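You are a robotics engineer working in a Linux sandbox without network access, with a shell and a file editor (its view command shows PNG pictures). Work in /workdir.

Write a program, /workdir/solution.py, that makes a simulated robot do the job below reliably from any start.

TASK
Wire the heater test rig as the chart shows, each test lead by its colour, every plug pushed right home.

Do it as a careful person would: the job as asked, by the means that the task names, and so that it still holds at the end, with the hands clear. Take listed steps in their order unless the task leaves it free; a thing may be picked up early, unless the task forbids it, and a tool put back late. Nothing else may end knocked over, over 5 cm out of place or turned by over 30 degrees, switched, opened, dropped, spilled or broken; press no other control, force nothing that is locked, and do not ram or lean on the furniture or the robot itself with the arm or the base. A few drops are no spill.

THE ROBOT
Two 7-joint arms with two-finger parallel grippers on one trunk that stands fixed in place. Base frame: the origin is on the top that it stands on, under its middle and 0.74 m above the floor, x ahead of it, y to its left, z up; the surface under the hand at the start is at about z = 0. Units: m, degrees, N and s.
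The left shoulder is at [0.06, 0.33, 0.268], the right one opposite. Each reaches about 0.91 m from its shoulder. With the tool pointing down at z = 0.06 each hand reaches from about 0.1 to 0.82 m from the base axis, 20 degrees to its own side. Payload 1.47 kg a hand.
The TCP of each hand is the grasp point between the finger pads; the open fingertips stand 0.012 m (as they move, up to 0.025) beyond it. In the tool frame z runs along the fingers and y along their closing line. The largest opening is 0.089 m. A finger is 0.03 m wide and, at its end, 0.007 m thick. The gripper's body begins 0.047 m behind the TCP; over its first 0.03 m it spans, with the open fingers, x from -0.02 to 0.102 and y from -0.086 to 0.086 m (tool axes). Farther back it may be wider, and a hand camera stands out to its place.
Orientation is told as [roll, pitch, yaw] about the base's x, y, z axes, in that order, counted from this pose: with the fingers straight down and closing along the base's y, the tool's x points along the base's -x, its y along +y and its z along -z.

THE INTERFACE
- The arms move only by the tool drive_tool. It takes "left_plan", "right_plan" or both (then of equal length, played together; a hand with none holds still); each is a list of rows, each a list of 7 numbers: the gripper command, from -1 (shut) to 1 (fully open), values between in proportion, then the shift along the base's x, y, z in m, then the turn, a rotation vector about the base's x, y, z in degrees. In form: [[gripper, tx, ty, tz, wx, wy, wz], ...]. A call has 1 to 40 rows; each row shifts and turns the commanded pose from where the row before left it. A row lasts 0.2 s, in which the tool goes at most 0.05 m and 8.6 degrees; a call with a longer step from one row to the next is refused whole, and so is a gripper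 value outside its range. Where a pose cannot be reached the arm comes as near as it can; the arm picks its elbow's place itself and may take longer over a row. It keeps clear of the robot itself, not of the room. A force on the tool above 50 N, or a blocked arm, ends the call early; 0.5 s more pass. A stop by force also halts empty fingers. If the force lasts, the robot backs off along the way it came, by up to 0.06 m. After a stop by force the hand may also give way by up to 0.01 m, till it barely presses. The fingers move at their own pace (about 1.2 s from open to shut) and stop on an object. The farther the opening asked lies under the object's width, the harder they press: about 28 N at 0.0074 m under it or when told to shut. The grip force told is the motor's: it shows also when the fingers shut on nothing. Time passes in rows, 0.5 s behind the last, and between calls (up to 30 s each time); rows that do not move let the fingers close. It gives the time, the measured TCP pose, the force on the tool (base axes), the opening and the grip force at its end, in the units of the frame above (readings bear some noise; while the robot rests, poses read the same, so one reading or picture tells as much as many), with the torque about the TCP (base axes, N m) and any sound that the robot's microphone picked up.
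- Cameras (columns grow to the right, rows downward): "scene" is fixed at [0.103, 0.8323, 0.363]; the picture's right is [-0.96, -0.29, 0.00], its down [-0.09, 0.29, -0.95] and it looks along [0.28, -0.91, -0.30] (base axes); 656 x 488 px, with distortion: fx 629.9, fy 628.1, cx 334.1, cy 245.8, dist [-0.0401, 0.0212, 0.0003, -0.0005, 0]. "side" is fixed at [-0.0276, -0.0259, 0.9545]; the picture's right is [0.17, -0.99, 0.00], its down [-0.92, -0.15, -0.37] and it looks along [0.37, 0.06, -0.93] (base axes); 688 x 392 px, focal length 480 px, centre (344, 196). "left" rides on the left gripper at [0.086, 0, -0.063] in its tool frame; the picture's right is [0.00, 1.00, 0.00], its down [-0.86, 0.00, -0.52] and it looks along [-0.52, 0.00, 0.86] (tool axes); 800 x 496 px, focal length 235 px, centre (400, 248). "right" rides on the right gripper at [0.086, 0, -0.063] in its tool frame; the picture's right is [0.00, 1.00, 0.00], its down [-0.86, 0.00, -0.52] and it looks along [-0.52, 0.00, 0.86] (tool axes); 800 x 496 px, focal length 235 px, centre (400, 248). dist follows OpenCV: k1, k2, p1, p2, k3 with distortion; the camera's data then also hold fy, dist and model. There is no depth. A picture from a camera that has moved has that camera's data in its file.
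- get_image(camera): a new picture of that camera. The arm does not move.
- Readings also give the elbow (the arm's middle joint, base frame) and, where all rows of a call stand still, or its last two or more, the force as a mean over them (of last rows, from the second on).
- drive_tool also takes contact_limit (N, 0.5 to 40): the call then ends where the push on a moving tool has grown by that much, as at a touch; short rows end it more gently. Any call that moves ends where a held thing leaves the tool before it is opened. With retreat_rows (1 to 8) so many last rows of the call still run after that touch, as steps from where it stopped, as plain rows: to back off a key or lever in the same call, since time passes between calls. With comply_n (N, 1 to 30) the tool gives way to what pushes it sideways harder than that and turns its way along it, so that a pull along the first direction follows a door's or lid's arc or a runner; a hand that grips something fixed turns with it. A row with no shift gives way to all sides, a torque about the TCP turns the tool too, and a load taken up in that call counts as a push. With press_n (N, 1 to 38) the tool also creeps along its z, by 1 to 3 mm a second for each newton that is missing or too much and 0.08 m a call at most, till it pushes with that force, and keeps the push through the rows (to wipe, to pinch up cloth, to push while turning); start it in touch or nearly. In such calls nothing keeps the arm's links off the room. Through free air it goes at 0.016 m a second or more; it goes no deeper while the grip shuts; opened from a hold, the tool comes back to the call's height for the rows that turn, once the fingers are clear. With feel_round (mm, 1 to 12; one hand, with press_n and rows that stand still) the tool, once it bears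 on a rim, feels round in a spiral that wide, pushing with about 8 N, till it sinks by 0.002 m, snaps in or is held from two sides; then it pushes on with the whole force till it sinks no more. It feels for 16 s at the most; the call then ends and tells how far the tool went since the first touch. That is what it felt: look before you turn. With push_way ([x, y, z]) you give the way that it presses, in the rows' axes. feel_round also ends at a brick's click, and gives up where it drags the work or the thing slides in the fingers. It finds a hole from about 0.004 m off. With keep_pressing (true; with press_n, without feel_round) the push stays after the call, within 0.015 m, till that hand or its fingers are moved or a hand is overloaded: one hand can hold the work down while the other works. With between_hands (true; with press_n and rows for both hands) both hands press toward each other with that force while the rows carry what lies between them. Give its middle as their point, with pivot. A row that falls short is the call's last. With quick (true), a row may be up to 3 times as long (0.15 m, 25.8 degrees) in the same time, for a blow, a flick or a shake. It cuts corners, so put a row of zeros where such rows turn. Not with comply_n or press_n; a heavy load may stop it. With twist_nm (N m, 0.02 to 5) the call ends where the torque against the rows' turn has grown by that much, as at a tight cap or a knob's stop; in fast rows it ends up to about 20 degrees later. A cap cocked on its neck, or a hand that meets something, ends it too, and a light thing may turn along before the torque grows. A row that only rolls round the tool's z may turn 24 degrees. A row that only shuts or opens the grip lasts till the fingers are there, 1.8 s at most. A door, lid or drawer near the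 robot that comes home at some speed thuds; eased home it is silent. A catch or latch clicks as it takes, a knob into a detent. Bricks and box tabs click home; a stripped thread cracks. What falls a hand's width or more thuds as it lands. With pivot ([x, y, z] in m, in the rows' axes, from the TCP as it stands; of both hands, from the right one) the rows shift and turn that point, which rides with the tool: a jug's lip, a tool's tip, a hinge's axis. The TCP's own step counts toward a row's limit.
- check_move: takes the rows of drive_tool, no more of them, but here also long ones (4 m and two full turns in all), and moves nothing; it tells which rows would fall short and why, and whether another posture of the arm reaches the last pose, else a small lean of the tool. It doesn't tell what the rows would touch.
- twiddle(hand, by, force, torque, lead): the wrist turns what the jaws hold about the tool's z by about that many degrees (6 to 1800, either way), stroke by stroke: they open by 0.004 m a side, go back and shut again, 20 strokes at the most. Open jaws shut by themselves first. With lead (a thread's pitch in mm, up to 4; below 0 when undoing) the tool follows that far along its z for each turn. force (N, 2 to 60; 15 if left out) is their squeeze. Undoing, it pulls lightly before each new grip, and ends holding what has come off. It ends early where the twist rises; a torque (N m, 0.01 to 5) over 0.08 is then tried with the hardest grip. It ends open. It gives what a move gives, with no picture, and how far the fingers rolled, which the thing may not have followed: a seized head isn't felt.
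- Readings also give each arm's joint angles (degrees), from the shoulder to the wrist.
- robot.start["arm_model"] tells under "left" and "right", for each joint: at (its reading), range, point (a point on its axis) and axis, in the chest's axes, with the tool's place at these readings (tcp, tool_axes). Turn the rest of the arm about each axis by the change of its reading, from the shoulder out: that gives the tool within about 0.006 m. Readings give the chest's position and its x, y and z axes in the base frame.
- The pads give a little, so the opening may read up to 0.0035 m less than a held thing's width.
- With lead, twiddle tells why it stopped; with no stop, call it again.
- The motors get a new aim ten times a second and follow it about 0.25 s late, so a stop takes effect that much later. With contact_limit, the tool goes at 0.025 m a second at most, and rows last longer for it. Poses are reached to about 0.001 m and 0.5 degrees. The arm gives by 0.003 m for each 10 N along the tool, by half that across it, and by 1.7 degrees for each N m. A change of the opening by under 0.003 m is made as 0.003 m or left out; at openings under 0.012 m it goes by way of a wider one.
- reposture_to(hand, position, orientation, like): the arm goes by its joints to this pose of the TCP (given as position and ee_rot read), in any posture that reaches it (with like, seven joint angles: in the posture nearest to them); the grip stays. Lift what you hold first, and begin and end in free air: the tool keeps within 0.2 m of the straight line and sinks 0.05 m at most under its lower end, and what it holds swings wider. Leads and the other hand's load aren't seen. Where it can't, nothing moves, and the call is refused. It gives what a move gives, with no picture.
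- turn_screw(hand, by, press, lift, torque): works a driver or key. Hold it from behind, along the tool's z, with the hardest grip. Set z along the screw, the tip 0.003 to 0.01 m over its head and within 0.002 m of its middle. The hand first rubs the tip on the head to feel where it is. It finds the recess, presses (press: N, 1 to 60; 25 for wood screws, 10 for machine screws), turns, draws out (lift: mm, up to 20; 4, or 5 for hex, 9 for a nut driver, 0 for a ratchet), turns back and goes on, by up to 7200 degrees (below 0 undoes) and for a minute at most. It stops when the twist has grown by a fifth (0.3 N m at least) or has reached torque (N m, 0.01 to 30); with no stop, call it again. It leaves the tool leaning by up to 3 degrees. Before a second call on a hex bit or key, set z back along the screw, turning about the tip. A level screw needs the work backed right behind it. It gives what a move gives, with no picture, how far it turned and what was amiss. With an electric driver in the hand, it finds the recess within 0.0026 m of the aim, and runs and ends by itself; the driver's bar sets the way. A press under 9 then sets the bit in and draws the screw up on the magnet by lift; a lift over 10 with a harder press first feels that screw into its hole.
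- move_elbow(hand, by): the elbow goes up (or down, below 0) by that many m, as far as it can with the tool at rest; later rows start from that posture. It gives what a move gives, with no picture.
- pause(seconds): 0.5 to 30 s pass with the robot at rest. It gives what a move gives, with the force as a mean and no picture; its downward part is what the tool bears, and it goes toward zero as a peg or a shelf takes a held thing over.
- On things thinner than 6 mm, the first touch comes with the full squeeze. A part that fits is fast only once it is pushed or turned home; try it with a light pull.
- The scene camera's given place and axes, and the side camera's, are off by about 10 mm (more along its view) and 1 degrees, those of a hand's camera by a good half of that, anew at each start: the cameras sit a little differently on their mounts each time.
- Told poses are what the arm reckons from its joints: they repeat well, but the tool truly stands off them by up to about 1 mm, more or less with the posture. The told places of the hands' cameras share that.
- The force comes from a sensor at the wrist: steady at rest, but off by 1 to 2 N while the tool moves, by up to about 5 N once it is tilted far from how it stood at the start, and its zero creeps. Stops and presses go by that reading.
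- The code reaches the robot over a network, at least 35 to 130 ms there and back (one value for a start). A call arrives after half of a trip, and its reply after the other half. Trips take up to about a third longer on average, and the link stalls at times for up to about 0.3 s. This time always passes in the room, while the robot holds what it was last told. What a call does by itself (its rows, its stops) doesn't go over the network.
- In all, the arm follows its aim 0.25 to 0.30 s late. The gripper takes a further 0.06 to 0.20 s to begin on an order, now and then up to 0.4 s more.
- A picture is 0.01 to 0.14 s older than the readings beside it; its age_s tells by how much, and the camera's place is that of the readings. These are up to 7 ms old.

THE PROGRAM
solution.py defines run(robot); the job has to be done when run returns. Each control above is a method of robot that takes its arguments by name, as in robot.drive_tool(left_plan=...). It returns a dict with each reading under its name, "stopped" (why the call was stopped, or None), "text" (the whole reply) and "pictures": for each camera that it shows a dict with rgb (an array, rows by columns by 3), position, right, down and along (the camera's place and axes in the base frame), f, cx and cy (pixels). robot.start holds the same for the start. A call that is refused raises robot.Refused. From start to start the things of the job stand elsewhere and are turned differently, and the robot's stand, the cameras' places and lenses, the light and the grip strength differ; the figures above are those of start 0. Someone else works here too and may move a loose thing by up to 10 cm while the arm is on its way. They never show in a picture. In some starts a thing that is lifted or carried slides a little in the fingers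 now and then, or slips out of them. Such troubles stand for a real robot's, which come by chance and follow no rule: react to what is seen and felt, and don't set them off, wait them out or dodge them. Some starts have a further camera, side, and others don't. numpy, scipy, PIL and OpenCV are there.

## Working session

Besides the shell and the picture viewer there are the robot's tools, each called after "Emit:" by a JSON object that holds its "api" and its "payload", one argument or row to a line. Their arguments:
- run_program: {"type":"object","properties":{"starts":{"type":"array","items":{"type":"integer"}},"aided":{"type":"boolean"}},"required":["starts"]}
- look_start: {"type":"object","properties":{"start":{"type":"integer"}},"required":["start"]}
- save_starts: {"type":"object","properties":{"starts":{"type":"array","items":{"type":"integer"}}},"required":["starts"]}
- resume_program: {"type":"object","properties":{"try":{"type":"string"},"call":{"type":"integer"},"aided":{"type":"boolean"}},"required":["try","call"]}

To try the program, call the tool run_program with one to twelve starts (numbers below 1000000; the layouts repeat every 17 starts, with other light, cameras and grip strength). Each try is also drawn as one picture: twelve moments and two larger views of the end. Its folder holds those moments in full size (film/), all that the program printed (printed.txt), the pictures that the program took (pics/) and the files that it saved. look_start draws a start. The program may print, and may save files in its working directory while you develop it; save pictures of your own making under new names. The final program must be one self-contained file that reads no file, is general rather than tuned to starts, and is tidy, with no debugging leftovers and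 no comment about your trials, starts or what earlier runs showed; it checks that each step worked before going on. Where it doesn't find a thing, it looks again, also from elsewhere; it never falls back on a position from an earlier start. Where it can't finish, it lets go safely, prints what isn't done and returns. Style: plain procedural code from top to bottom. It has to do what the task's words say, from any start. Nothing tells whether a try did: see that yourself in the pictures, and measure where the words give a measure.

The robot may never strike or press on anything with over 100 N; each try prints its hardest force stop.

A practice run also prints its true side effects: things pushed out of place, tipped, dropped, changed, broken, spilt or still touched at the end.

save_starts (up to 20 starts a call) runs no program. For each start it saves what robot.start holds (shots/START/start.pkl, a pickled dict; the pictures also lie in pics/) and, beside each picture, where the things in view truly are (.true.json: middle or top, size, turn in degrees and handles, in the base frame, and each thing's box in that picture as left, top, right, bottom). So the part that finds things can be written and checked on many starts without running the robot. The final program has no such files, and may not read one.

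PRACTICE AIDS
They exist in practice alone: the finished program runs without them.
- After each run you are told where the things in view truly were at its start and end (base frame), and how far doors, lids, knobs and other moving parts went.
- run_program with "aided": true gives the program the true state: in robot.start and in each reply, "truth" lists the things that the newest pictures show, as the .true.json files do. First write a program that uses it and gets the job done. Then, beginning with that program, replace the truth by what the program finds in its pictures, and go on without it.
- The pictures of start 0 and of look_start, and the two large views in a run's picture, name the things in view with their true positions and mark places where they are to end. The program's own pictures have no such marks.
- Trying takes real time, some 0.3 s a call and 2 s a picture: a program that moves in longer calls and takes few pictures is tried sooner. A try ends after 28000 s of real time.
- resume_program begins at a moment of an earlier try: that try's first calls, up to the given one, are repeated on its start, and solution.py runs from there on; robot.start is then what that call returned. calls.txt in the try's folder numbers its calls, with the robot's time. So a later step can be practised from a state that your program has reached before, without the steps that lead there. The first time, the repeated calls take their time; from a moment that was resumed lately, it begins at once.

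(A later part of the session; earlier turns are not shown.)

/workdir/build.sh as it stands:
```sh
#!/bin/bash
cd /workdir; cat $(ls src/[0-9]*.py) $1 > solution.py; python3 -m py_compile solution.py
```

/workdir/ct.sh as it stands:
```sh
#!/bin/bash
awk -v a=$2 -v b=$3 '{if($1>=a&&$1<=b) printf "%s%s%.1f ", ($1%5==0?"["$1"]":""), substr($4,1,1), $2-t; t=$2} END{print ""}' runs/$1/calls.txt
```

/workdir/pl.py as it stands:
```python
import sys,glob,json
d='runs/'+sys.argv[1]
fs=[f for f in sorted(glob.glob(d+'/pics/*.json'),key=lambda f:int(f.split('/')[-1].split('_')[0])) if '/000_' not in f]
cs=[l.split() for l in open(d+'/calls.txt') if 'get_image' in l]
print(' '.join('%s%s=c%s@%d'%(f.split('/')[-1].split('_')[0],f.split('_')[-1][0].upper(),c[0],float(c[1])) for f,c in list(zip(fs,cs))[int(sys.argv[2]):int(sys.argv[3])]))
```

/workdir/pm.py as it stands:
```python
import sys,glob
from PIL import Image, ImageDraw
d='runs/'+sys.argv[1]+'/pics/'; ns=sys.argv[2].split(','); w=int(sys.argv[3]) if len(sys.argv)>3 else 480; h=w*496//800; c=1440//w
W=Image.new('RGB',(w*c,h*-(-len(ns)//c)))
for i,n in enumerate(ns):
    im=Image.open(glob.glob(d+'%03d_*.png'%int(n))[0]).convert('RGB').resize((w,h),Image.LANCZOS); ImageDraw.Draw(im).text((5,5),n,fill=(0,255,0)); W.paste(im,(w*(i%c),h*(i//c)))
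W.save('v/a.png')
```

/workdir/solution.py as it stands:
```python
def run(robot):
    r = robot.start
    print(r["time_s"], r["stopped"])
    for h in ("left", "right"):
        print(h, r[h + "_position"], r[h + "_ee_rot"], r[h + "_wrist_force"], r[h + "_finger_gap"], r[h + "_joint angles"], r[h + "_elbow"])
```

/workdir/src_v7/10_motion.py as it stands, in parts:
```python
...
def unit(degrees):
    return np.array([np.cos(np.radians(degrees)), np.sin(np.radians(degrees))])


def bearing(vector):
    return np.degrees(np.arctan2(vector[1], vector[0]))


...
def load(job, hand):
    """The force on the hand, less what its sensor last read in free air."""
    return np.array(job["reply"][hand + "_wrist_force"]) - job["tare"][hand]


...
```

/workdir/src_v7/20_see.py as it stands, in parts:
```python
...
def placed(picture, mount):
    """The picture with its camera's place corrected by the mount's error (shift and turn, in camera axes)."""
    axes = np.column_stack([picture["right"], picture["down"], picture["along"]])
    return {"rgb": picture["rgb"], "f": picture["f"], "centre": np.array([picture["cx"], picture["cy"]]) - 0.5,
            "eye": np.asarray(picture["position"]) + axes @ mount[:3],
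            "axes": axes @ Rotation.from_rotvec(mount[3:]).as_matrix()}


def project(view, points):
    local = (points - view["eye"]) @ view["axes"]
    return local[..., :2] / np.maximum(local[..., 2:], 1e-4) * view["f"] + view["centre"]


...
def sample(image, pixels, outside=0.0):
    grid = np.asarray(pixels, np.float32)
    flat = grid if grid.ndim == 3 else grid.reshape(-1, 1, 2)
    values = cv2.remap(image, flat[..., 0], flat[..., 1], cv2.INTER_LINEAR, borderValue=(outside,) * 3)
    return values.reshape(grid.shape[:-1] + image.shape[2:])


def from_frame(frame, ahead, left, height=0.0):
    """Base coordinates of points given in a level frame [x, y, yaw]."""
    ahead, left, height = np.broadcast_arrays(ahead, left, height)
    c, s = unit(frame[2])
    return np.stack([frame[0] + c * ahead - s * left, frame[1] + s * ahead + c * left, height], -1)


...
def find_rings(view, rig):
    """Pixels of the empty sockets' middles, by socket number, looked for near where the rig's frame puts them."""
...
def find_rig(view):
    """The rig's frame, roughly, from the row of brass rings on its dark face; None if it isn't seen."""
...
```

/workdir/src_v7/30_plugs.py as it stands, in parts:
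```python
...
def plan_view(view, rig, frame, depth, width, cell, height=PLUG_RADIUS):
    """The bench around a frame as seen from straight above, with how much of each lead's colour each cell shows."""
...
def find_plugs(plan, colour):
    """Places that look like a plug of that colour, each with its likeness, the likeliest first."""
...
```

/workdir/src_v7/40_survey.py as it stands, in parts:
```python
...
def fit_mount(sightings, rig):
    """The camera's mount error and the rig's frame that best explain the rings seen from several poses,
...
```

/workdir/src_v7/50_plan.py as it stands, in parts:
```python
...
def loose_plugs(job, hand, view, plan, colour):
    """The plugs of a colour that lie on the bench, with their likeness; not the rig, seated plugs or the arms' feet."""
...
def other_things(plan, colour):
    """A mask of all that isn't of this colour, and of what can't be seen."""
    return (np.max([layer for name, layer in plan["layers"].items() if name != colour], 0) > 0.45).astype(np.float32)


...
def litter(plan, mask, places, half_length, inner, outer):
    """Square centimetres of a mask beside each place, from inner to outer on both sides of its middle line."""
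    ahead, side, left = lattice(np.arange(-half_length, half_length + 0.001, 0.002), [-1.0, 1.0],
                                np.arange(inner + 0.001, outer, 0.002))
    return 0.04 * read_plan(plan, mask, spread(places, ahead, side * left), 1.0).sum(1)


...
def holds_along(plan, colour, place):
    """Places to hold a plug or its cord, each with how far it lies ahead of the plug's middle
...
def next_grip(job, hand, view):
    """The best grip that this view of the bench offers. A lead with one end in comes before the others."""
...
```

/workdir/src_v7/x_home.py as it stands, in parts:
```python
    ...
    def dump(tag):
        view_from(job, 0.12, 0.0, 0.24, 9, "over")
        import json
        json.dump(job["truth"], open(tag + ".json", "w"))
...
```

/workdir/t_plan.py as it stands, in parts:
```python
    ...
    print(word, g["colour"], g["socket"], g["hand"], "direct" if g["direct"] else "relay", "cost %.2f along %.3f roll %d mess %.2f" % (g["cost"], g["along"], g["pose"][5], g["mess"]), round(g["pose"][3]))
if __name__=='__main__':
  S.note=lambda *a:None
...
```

View /workdir/v/a.png

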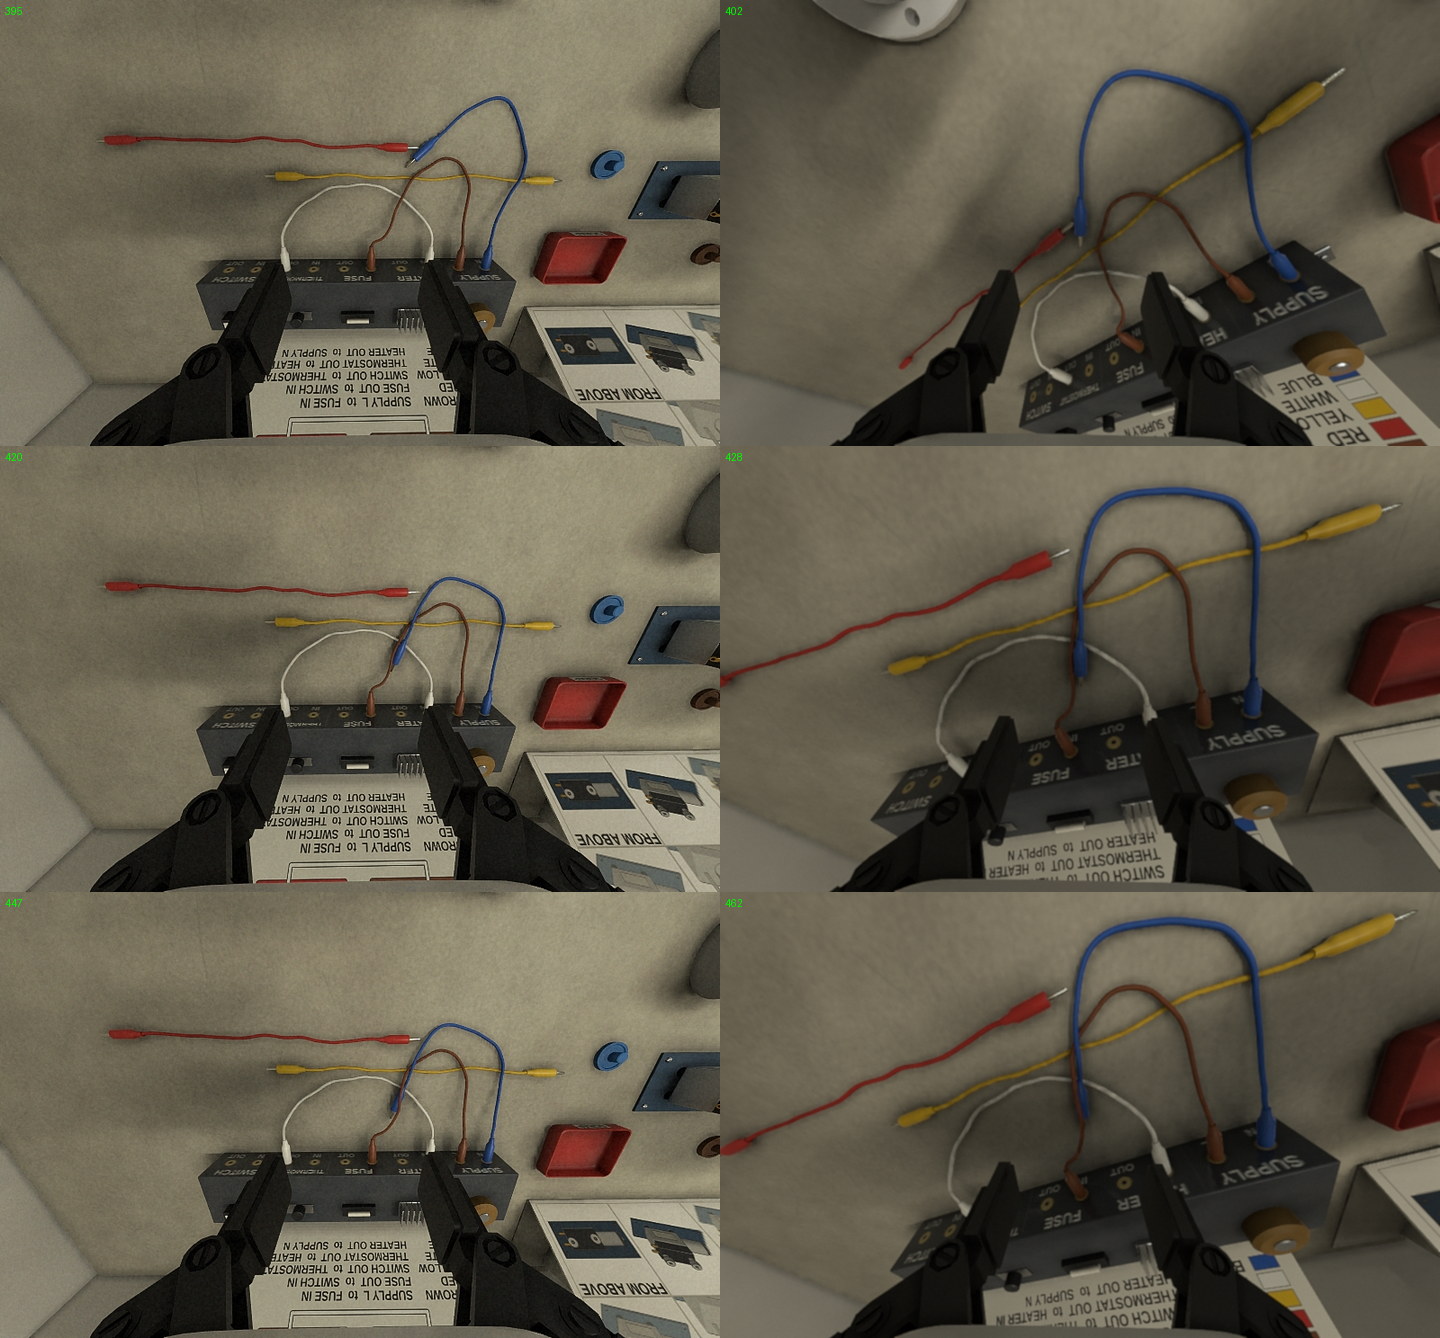

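```bash
cd /workdir && python3 pl.py 025_start5110 14 34; cat t_fit2.py
```

```text
148L=c120@198 155R=c126@209 185R=c152@269 193L=c159@287 240L=c200@390 246R=c206@401 257R=c216@415 261R=c220@423 264R=c223@425 275R=c233@439 279R=c237@446 283R=c241@450 302R=c258@484 306R=c262@491 331R=c285@547 337L=c291@558 353L=c306@578 357L=c310@584 360L=c313@586 363L=c316@588
import json,numpy as np,cv2
from PIL import Image
import solution as S
d='runs/023_start3670/pics/'
def pic(n):
    p=json.load(open(d+'%03d_right.json'%n)); p['rgb']=np.array(Image.open(d+'%03d_right.png'%n).convert('RGB')); return p
mount=np.zeros(6); rig=None; sg=[]
for n in (49,54,60,66,71):
    v=S.placed(pic(n),mount)
    if rig is None: rig=S.find_rig(v)
    if rig is None: continue
    r=S.find_rings(v,rig)
    if len(r)>=4: sg.append((pic(n),r)); mount,rig,e=S.fit_mount(sg,rig)
print(np.round(rig,4),round(e,2))
job={'rig':{'right':rig},'wiring':"blue brown white blue brown red yellow white red yellow".split()}
import pickle,types
st=pickle.load(open('shots/15/start.pkl','rb'))
job.update(robot=types.SimpleNamespace(start=st),reply=st,seated={0,1,2,3,4,6,7},uppermost='yellow',setbacks=[],aim={})
for n in (561,580,599,619,638,657,678):
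    g=S.next_grip(job,'right',S.placed(pic(n),mount)); job['aim']['right']=g['pose']; r=S.resting_pose(job,g)
    print(n,g['colour'],'direct' if g['direct'] else 'relay','cost %.1f'%g['cost'],'heading %d'%S.wrap(g['place'][2]),'yaw %d'%g['pose'][3],'wound %d'%S.winding(job,'right',g['pose'],g['pose'][3]),'-> turn %d'%(r[3]-g['pose'][3]),np.round(r[:2],2))
```

```bash
cd /workdir && python3 pm.py 025_start5110 240,246,257,264,275,283 720; ./ct.sh 025_start5110 200 260
```

```text
[200]g0.1 r4.5 d1.0 r3.6 d1.2 [205]p1.1 g0.0 d1.8 d1.5 d2.6 [210]d0.9 d1.4 d1.2 r2.9 d1.0 [215]p1.1 g0.1 r4.7 d1.3 p1.0 [220]g0.1 d1.1 p1.1 g0.1 d1.7 [225]d1.5 d2.3 d0.9 d1.4 d1.3 [230]r2.7 d1.1 p1.0 g0.1 r5.1 [235]d1.2 p1.1 g0.1 r1.4 d1.2 [240]p1.1 g0.1 d1.8 d1.4 d3.5 [245]d1.4 d3.3 r1.4 d3.1 r1.3 [250]d3.2 d3.2 d1.3 d1.4 d1.3 [255]r3.7 d1.6 p1.0 g0.1 r4.8 [260]d1.2 
```

View /workdir/v/a.png

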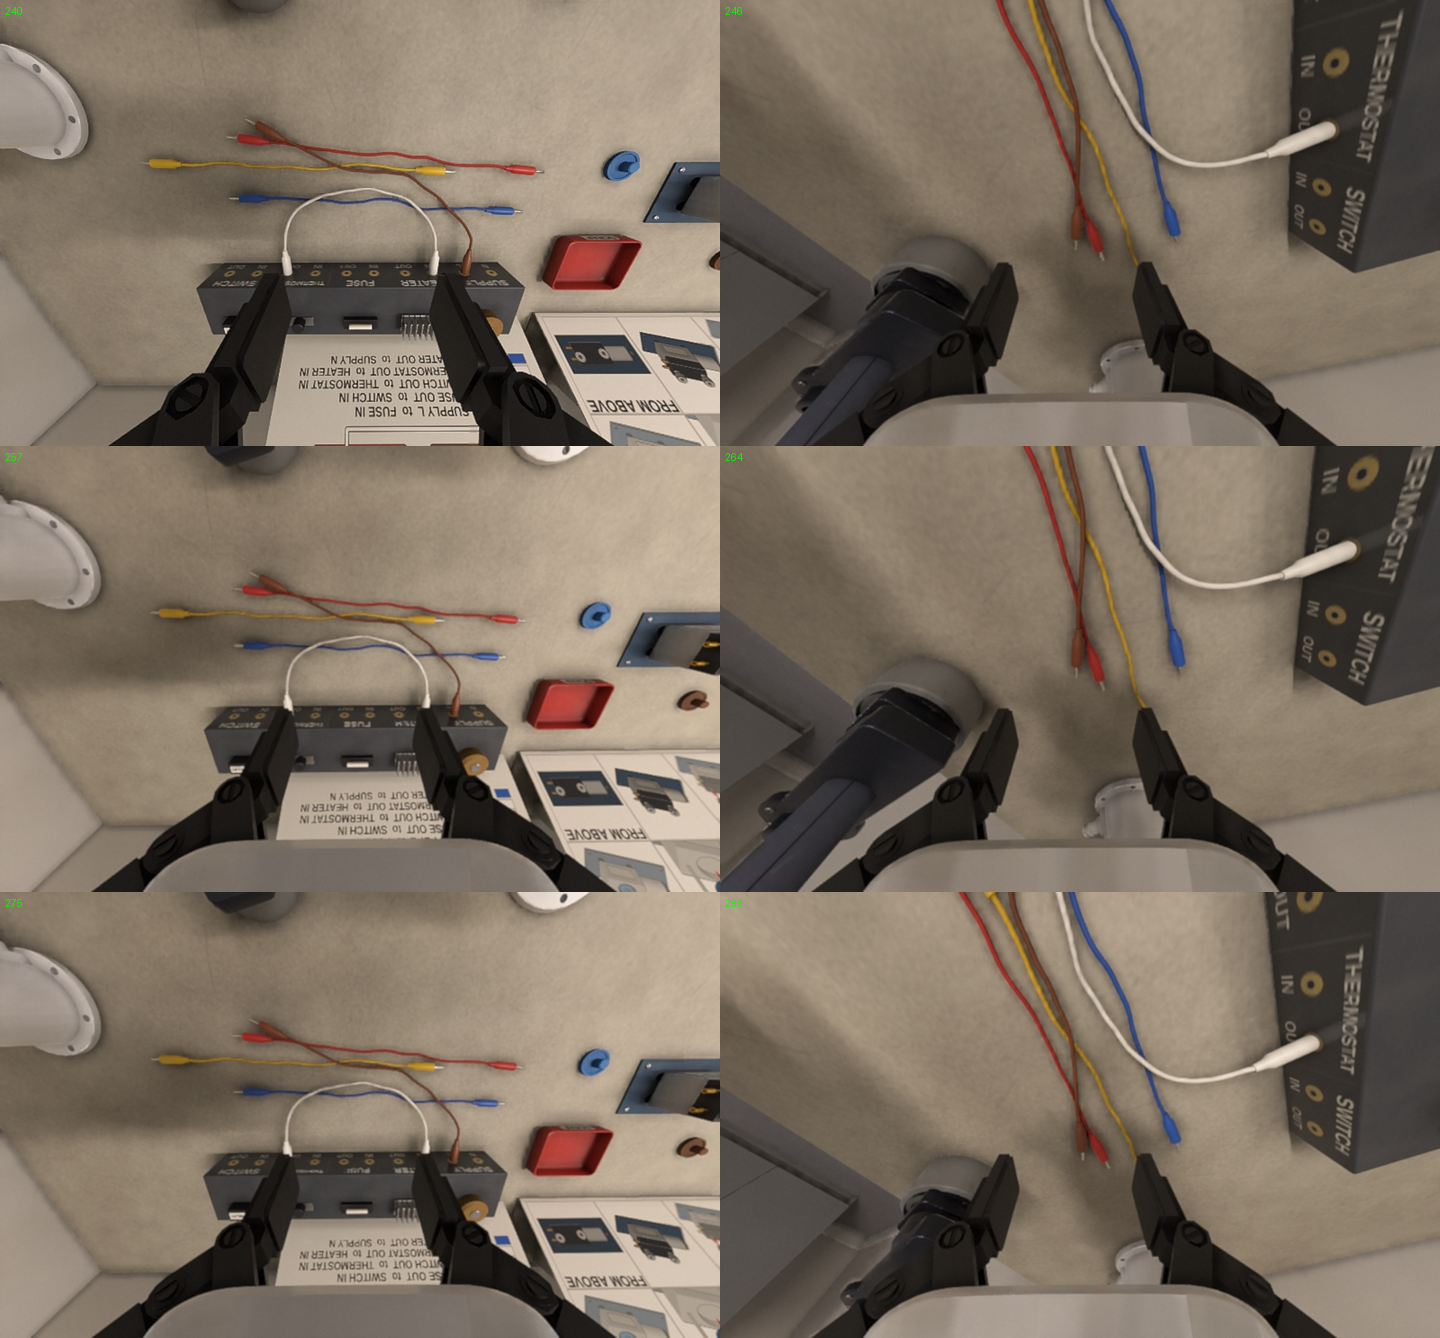

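```bash
cd /workdir && ./build.sh && cat src/40_survey.py | sed -n 1,90p && cat > scene.py <<'E'
"""Rebuilds a job from a run's saved pictures."""
import json,glob,pickle,types,numpy as np
from PIL import Image
import solution as S
def pic(run,n):
    f=glob.glob('runs/%s/pics/%03d_*.json'%(run,n))[0]
    p=json.load(open(f)); p['rgb']=np.array(Image.open(f[:-4]+'png').convert('RGB')); p['hand']=f.split('_')[-1][:-5]; return p
def job_of(run,wiring="blue brown white blue brown red yellow white red yellow"):
    ns=sorted(int(f.split('/')[-1].split('_')[0]) for f in glob.glob('runs/%s/pics/*.json'%run) if '/000_' not in f)[:16]
    st=pickle.load(open('shots/%d/start.pkl'%(int(run.split('start')[1])%17),'rb'))
    job=dict(rig={},mount={},wiring=wiring.split(),robot=types.SimpleNamespace(start=st),reply=st,seated=set(),uppermost=None,setbacks=[],aim={})
    for hand in S.HANDS:
        mount,rig,sg=np.zeros(6),None,[]
        for n in ns:
            p=pic(run,n)
            if p['hand']!=hand or len(sg)>=5: continue
            v=S.placed(p,mount)
            if rig is None: rig=S.find_rig(v)
            if rig is None: continue
            r=S.find_rings(v,rig)
            if len(r)>=4: sg.append((p,r)); mount,rig,e=S.fit_mount(sg,rig)
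        job['rig'][hand],job['mount'][hand]=rig,mount
    return job
def view(job,run,n):
    p=pic(run,n); return p['hand'],S.placed(p,job['mount'][p['hand']])
def plan_of(job,hand,v):
    rig=job['rig'][hand]
    return S.plan_view(v,rig,[*S.from_frame(rig,-0.17,0.0)[:2],rig[2]],0.58,1.1,0.001 if v['eye'][2]>0.25 else 0.0006)
E
cat > t_hold.py <<'E'
from scene import *
import sys
for run,seated,col,ns in (('025_start5110',{1,2,7},'brown',(240,246,302,306)),('025_start5115',{0,1,2,4,7},'blue',(420,428,447,462))):
    job=job_of(run); job['seated']=seated; job['uppermost']=col
    for n in ns:
        hand,v=view(job,run,n); plan=plan_of(job,hand,v)
        pl=S.loose_plugs(job,hand,v,plan,col)
        print(n,[round(p[1],2) for p in pl],' '.join('%d:%.0f'%(a*1e3,c) for a,s,c in list(S.holds_along(*([job] if S.holds_along.__code__.co_argcount>3 else []),plan,col,pl[0][0])) ) if pl else '')
        if v['eye'][2]>0.25:
            g=S.next_grip(job,hand,v); print('   ->',g['colour'],g['hand'],g['direct'],'along %d cost %.1f'%(g['along']*1e3,g['cost']))
E
python3 t_hold.py; python3 pm.py 025_start5110 302,306,331,337 720
```

```text
# ---------------------------------------------------------------- getting to know the bench

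def photograph(job, hand):
    """A picture by the hand's camera, once the arm has come to rest."""
    job["reply"] = job["robot"].pause(seconds=0.5)
    return job["robot"].get_image(camera=hand)["pictures"][hand]


def look(job, hand):
    return placed(photograph(job, hand), job["mount"].get(hand, np.zeros(6)))


def facing(job, hand, rig, back, left, height, turn=0.0, pitch=0.0):
    """A pose in front of the rig's face, moved along it as far as it takes to keep the wrist well off its shoulder."""
    joint = np.r_[shoulder(job, hand), job["reply"]["chest position"][2]]
    for aside in sorted(np.arange(-0.14, 0.3, 0.01), key=abs):
        place = from_frame(rig, -back, left - HANDS[hand] * aside, height)
        pose = np.array([*place, wound_yaw(job, hand, place, rig[2] + turn), pitch, 0.0])
        if np.linalg.norm(drawn_back(pose, WRIST_BACK)[:3] - joint) > 0.29:
            break
    return kept_off(job, hand, pose, 0.04)


def search_rig(job):
    """Looks about until the row of sockets is in sight. Gives the hand that saw it and the rig's frame."""
    for hand, y, yaw in (("left", -0.05, 0), ("left", -0.26, 20), ("left", -0.2, -20),
                         ("left", 0.10, 25), ("left", 0.05, -25), ("right", -0.05, -10)):
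        take_turn(job, hand)
        xy = [0.26, y]
        if travel(job, hand, [*xy, 0.22, wound_yaw(job, hand, xy, yaw), -22.0, 0.0]):
            rig = find_rig(look(job, hand))
            if rig is not None:
                return hand, rig
    return None, None


def fit_mount(sightings, rig):
    """The camera's mount error and the rig's frame that best explain the rings seen from several poses,
    and by how many pixels most of them still miss."""
    def misses(guess):
        errors = [guess[:3] / 0.012, guess[3:6] / 0.02]
        for picture, rings in sightings:
            sockets = from_frame(guess[6:], 0.0, SOCKET_Y[list(rings)], SOCKET_Z)
            errors.append((project(placed(picture, guess[:6]), sockets) - list(rings.values())).ravel())
        return np.concatenate(errors)

    guess = np.r_[np.zeros(6), rig]
    for loss in ("soft_l1", "cauchy"):
        guess = least_squares(misses, guess, x_scale=[0.001] * 8 + [0.1], loss=loss).x
    return guess[:6], guess[6:], np.percentile(np.abs(misses(guess)), 80)


def calibrate(job, hand, rig):
    """Views the sockets from several poses to learn how the hand's camera sits and where the rig stands."""
    side = HANDS[hand]
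    sightings, mount, error = [], np.zeros(6), np.inf
    stations = [(0.12, 0.0, 0.17, 0, -30), (0.09, 0.05, 0.13, 0, 0), (0.10, -0.06, 0.13, 45, -15),
                (0.08, 0.04, 0.12, 0, -35), (0.11, 0.10, 0.14, -30, -15), (0.14, 0.0, 0.20, 25, -20),
                (0.10, 0.12, 0.15, 10, -25)]
    for back, left, height, turn, pitch in stations:
        pose = facing(job, hand, rig, back, side * left, height, side * turn, pitch)
        if not within_reach(job, hand, pose) or not approach(job, hand, pose):
            continue
        picture = photograph(job, hand)
        view = placed(picture, mount)
        rings, seen = find_rings(view, rig), None if sightings else find_rig(view)
        if seen is not None and len(find_rings(view, seen)) >= len(rings):
            rig, rings = seen, find_rings(view, seen)
        if len(rings) >= 4:
            sightings.append((picture, rings))
            mount, rig, error = fit_mount(sightings, rig)
        if len(sightings) >= 5 and error < 1.0:
            break
    if len(sightings) < 3 or error > 1.5:
        return False
    job["mount"][hand], job["rig"][hand] = mount, rig
    return True


def study_chart(job, hand):
    """Reads the chart behind the rig, from as many places as it takes."""
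    for back, left, height, pitch in ((0.05, 0.0, 0.28, -55), (0.10, 0.05, 0.25, -55), (0.02, -0.04, 0.30, -52),
                                      (0.05, 0.16, 0.26, -55), (0.02, 0.26, 0.24, -50)):
        if travel(job, hand, facing(job, hand, job["rig"][hand], back, HANDS[hand] * left, height, 0.0, pitch)):
            wiring = read_chart(look(job, hand))
            if wiring:
                return wiring
    return None
240 [np.float64(0.93)] 12:9 8:9 4:9 0:9 -4:9 -8:10 -12:11 -16:12 -20:11 -24:7 -37:8 -47:8 -56:10 -67:13 -77:10 -87:11 -97:12 -107:8 -117:7 -127:9 -137:9 -147:9 -157:9 -167:9 -177:9 -187:9 -197:12 -207:18 -217:16 -227:11
   -> brown right True along -8 cost 9.6
246 [np.float64(0.95)] 12:9 8:9 4:9 0:9 -4:9 -8:9 -12:9 -16:10 -20:9 -24:6 -37:10 -47:7 -56:9 -67:13 -77:11 -87:12 -97:12 -107:10 -117:8 -127:8 -137:9 -147:9 -157:15 -167:23 -177:23
302 [np.float64(0.93)] 12:1 8:1 4:1 0:1 -4:2 -8:2 -12:2 -16:2 -20:2 -24:2 -37:10 -47:9 -56:9 -67:8 -77:8 -87:8 -97:8 -107:8 -117:8 -127:10 -137:11 -147:9 -157:8 -167:9 -177:11 -187:8 -197:3 -207:0 -217:0 -227:0
   -> brown right True along -4 cost 1.8
306 [np.float64(0.9)] 12:2 8:2 4:1 0:1 -4:0 -8:0 -12:0 -16:1 -20:1 -24:1 -37:10 -47:10 -56:9 -67:10 -77:9 -87:9 -97:9 -107:9 -117:9 -127:9 -137:10 -147:21 -157:23
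420 [np.float64(0.97)] 12:2 8:2 4:2 0:2 -4:2 -8:2 -12:2 -16:2 -20:2 -24:2 -37:10 -47:11 -56:11 -67:11 -77:8 -87:6 -97:3 -107:0 -117:0 -127:0 -137:0 -147:0 -157:0 -167:0 -177:0 -187:0 -197:0 -207:0 -217:0 -227:4
   -> blue left True along -8 cost 2.5
428 [np.float64(0.96), np.float64(0.6)] 12:2 8:2 4:2 0:2 -4:2 -8:2 -12:2 -16:2 -20:2 -24:2 -37:12 -47:13 -56:13 -67:12 -77:7 -87:6 -97:3 -107:0 -117:0 -127:0 -137:0 -147:0 -157:0 -167:0 -177:0 -187:0 -197:0 -207:0 -217:0 -227:3
447 [] 
   -> yellow right True along -8 cost 0.0
462 [np.float64(0.81), np.float64(0.61)] 12:2 8:2 4:2 0:2 -4:2 -8:2 -12:2 -16:2 -20:2 -24:2 -37:12 -47:13 -56:13 -67:12 -77:7 -87:6 -97:4 -107:1 -117:0 -127:0 -137:7 -147:11 -157:15 -167:18 -177:18 -187:18 -197:15 -207:8 -217:1 -227:3
```

View /workdir/v/a.png

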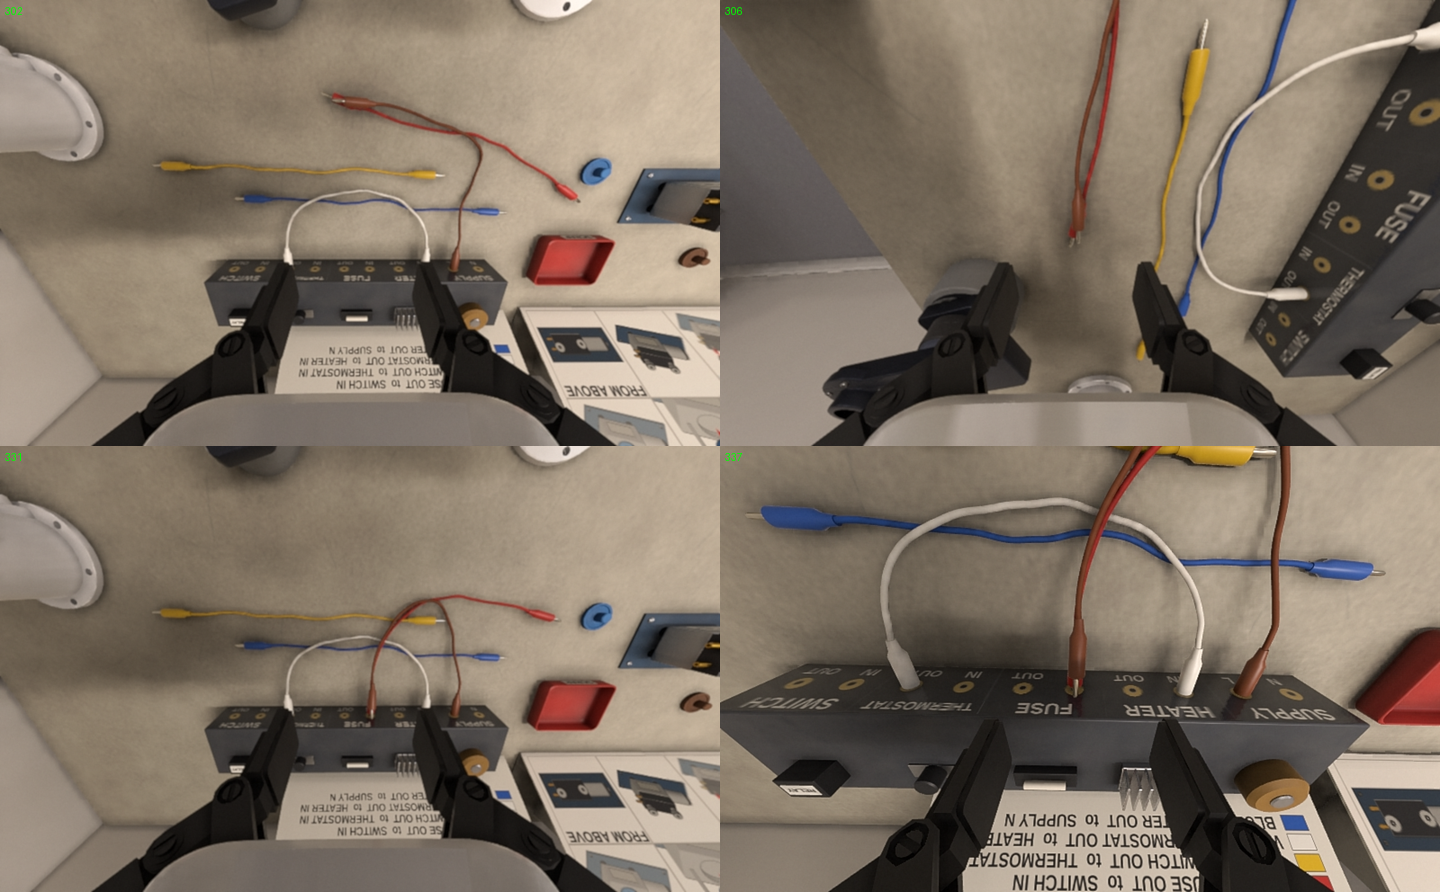

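```bash
cd /workdir && python3 - <<'E'
import glob,re,collections
rows=[]
for f in sorted(glob.glob('runs/0*/log.txt')):
    r=f.split('/')[1]
    if int(r[:3])<14 or int(r[:3])>21: continue
    L=[l.strip() for l in open(f) if not l.startswith('   ')]
    for i,l in enumerate(L):
        if l.startswith('close'):
            nxt=[x for x in L[i+1:i+4] if not x.startswith('shot')]
            if nxt and nxt[0].startswith('close'): continue
            w=l.split()
            try: rows.append((r,w[1],w[4],float(w[8]),float(w[12]),nxt[0][:28] if nxt else ''))
            except Exception as e: pass
print(len(rows),len({r[0] for r in rows}))
print(collections.Counter((r[2][0],'cord' if r[3]<-0.027 else 'plug',min(int(r[4]*2)/2,3)) for r in rows).most_common())
for r in rows:
    if r[4]>=1.0: print(*r)
E
```

```text
572 45
[(('d', 'plug', 0.0), 482), (('r', 'plug', 0.0), 32), (('r', 'cord', 0.0), 21), (('d', 'plug', 0.5), 12), (('d', 'plug', 1.0), 8), (('d', 'plug', 1.5), 6), (('d', 'plug', 2.0), 5), (('r', 'plug', 1.5), 2), (('r', 'plug', 0.5), 2), (('r', 'plug', 1.0), 1), (('d', 'plug', 3), 1)]
014_start23 blue relay 0.004 1.4 took 0.0125 0.0039
014_start23 blue direct -0.004 3.91 took 0.0118 0.0045
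015_start40 white relay 0.004 1.96 plugs white [[-0.041, 0.178,
015_start42 brown direct -0.004 1.44 took 0.0116 0.0005
016_start59 yellow direct -0.004 1.05 took 0.0115 0.0037
017_start52 white direct -0.008 2.25 took 0.0112 0.0072
017_start52 brown direct -0.008 1.76 took 0.0124 0.0035
017_start53 yellow direct -0.004 1.62 took 0.0115 0.0041
017_start53 yellow direct -0.02 2.07 took 0.0115 0.0038
017_start60 yellow direct -0.008 2.03 took 0.0123 0.0038
017_start60 red direct -0.008 1.2 took 0.0115 0.0038
017_start61 brown direct -0.004 1.48 took 0.0115 0.0041
017_start64 white direct -0.008 1.28 took 0.0116 0.0033
017_start65 yellow direct -0.008 1.84 took 0.0119 0.0043
017_start83 blue relay -0.008 1.95 took 0.0117 0.0039
018_start72 yellow direct -0.004 1.87 took 0.0116 0.0042
018_start75 blue direct -0.004 1.08 took 0.0116 0.0039
018_start76 brown direct -0.004 2.34 took 0.0115 0.0041
018_start76 blue direct -0.02 1.36 took 0.0115 0.0044
018_start77 yellow direct -0.008 2.21 took 0.0115 0.004
018_start77 red direct -0.008 1.19 took 0.0115 0.0039
018_start78 brown direct -0.008 1.93 took 0.0121 0.0039
018_start82 yellow direct -0.008 1.52 took 0.0125 0.0036
```

```bash
cd /workdir && cat > t_mess.py <<'E'
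from scene import *
import sys,cv2,os
from multiprocessing import Pool
def one(run):
    job=job_of(run); out=[]
    ns=sorted(int(f.split('/')[-1].split('_')[0]) for f in glob.glob('runs/%s/pics/*.json'%run) if '/000_' not in f)[12:]
    for n in ns:
        hand,v=view(job,run,n)
        if not 0.17<v['eye'][2]<0.195: continue
        p=pic(run,n); ax=np.array(p['right']); yaw=S.bearing(ax[:2])-90
        c=v['eye'][:2]+0.086*S.unit(yaw)
        plan=S.plan_view(v,job['rig'][hand],[*c,yaw],0.2,0.16,0.0006)
        for col in S.COLOURS:
            for place,score in S.find_plugs(plan,col):
                if score>0.75 and np.linalg.norm(place[:2]-c)<0.025:
                    spots=[np.r_[place[:2]-0.008*S.unit(place[2]),place[2]]]; o=S.other_things(plan,col)
                    vals=[S.litter(plan,o,spots,0.017,0,0.004)[0],S.litter(plan,o,spots,0.015,0.004,0.010)[0],S.litter(plan,S.other_things(plan,None),spots,0.015,0.010,0.0175)[0]]
                    a,l=np.arange(-0.05,0.04,0.0006),np.arange(-0.03,0.03,0.0006)
                    im=S.sample(v['rgb'],S.project(v,S.from_frame(place,a[:,None],l[None,:],0.006)))
                    out.append((run,n,col,vals,im))
    return out
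if __name__=='__main__':
    runs=[r for r in sorted(os.listdir('runs')) if r[:3] in('022','023','025')]
    rows=sum(Pool(6).map(one,runs),[]); pickle.dump(rows,open('v/mess.pkl','wb'))
    V=np.array([r[3] for r in rows]); print(len(V)); 
    for k in range(3): print(np.histogram(V[:,k],[0,.02,.05,.1,.2,.3,.5,.8,5])[0])
    sel=sorted([r for r in rows if r[3][1]>0.08],key=lambda r:r[3][1])[-42:]
    W=np.zeros((150*3,1400,3),np.uint8)
    for i,r in enumerate(sel):
        im=r[4].copy()[:150,:100]; cv2.putText(im,'%.1f %.2f %.1f'%tuple(r[3]),(1,10),0,0.36,(0,255,0)); W[150*(i//14):150*(i//14)+150,100*(i%14):100*(i%14)+100]=im
    Image.fromarray(W).save('v/a.png')
E
nproc; python3 t_mess.py
```

```text
2
351
[344   4   0   1   0   2   0   0]
[321   1   4   5   5   5   2   8]
[300   1   3   7   3  17   8  12]
```

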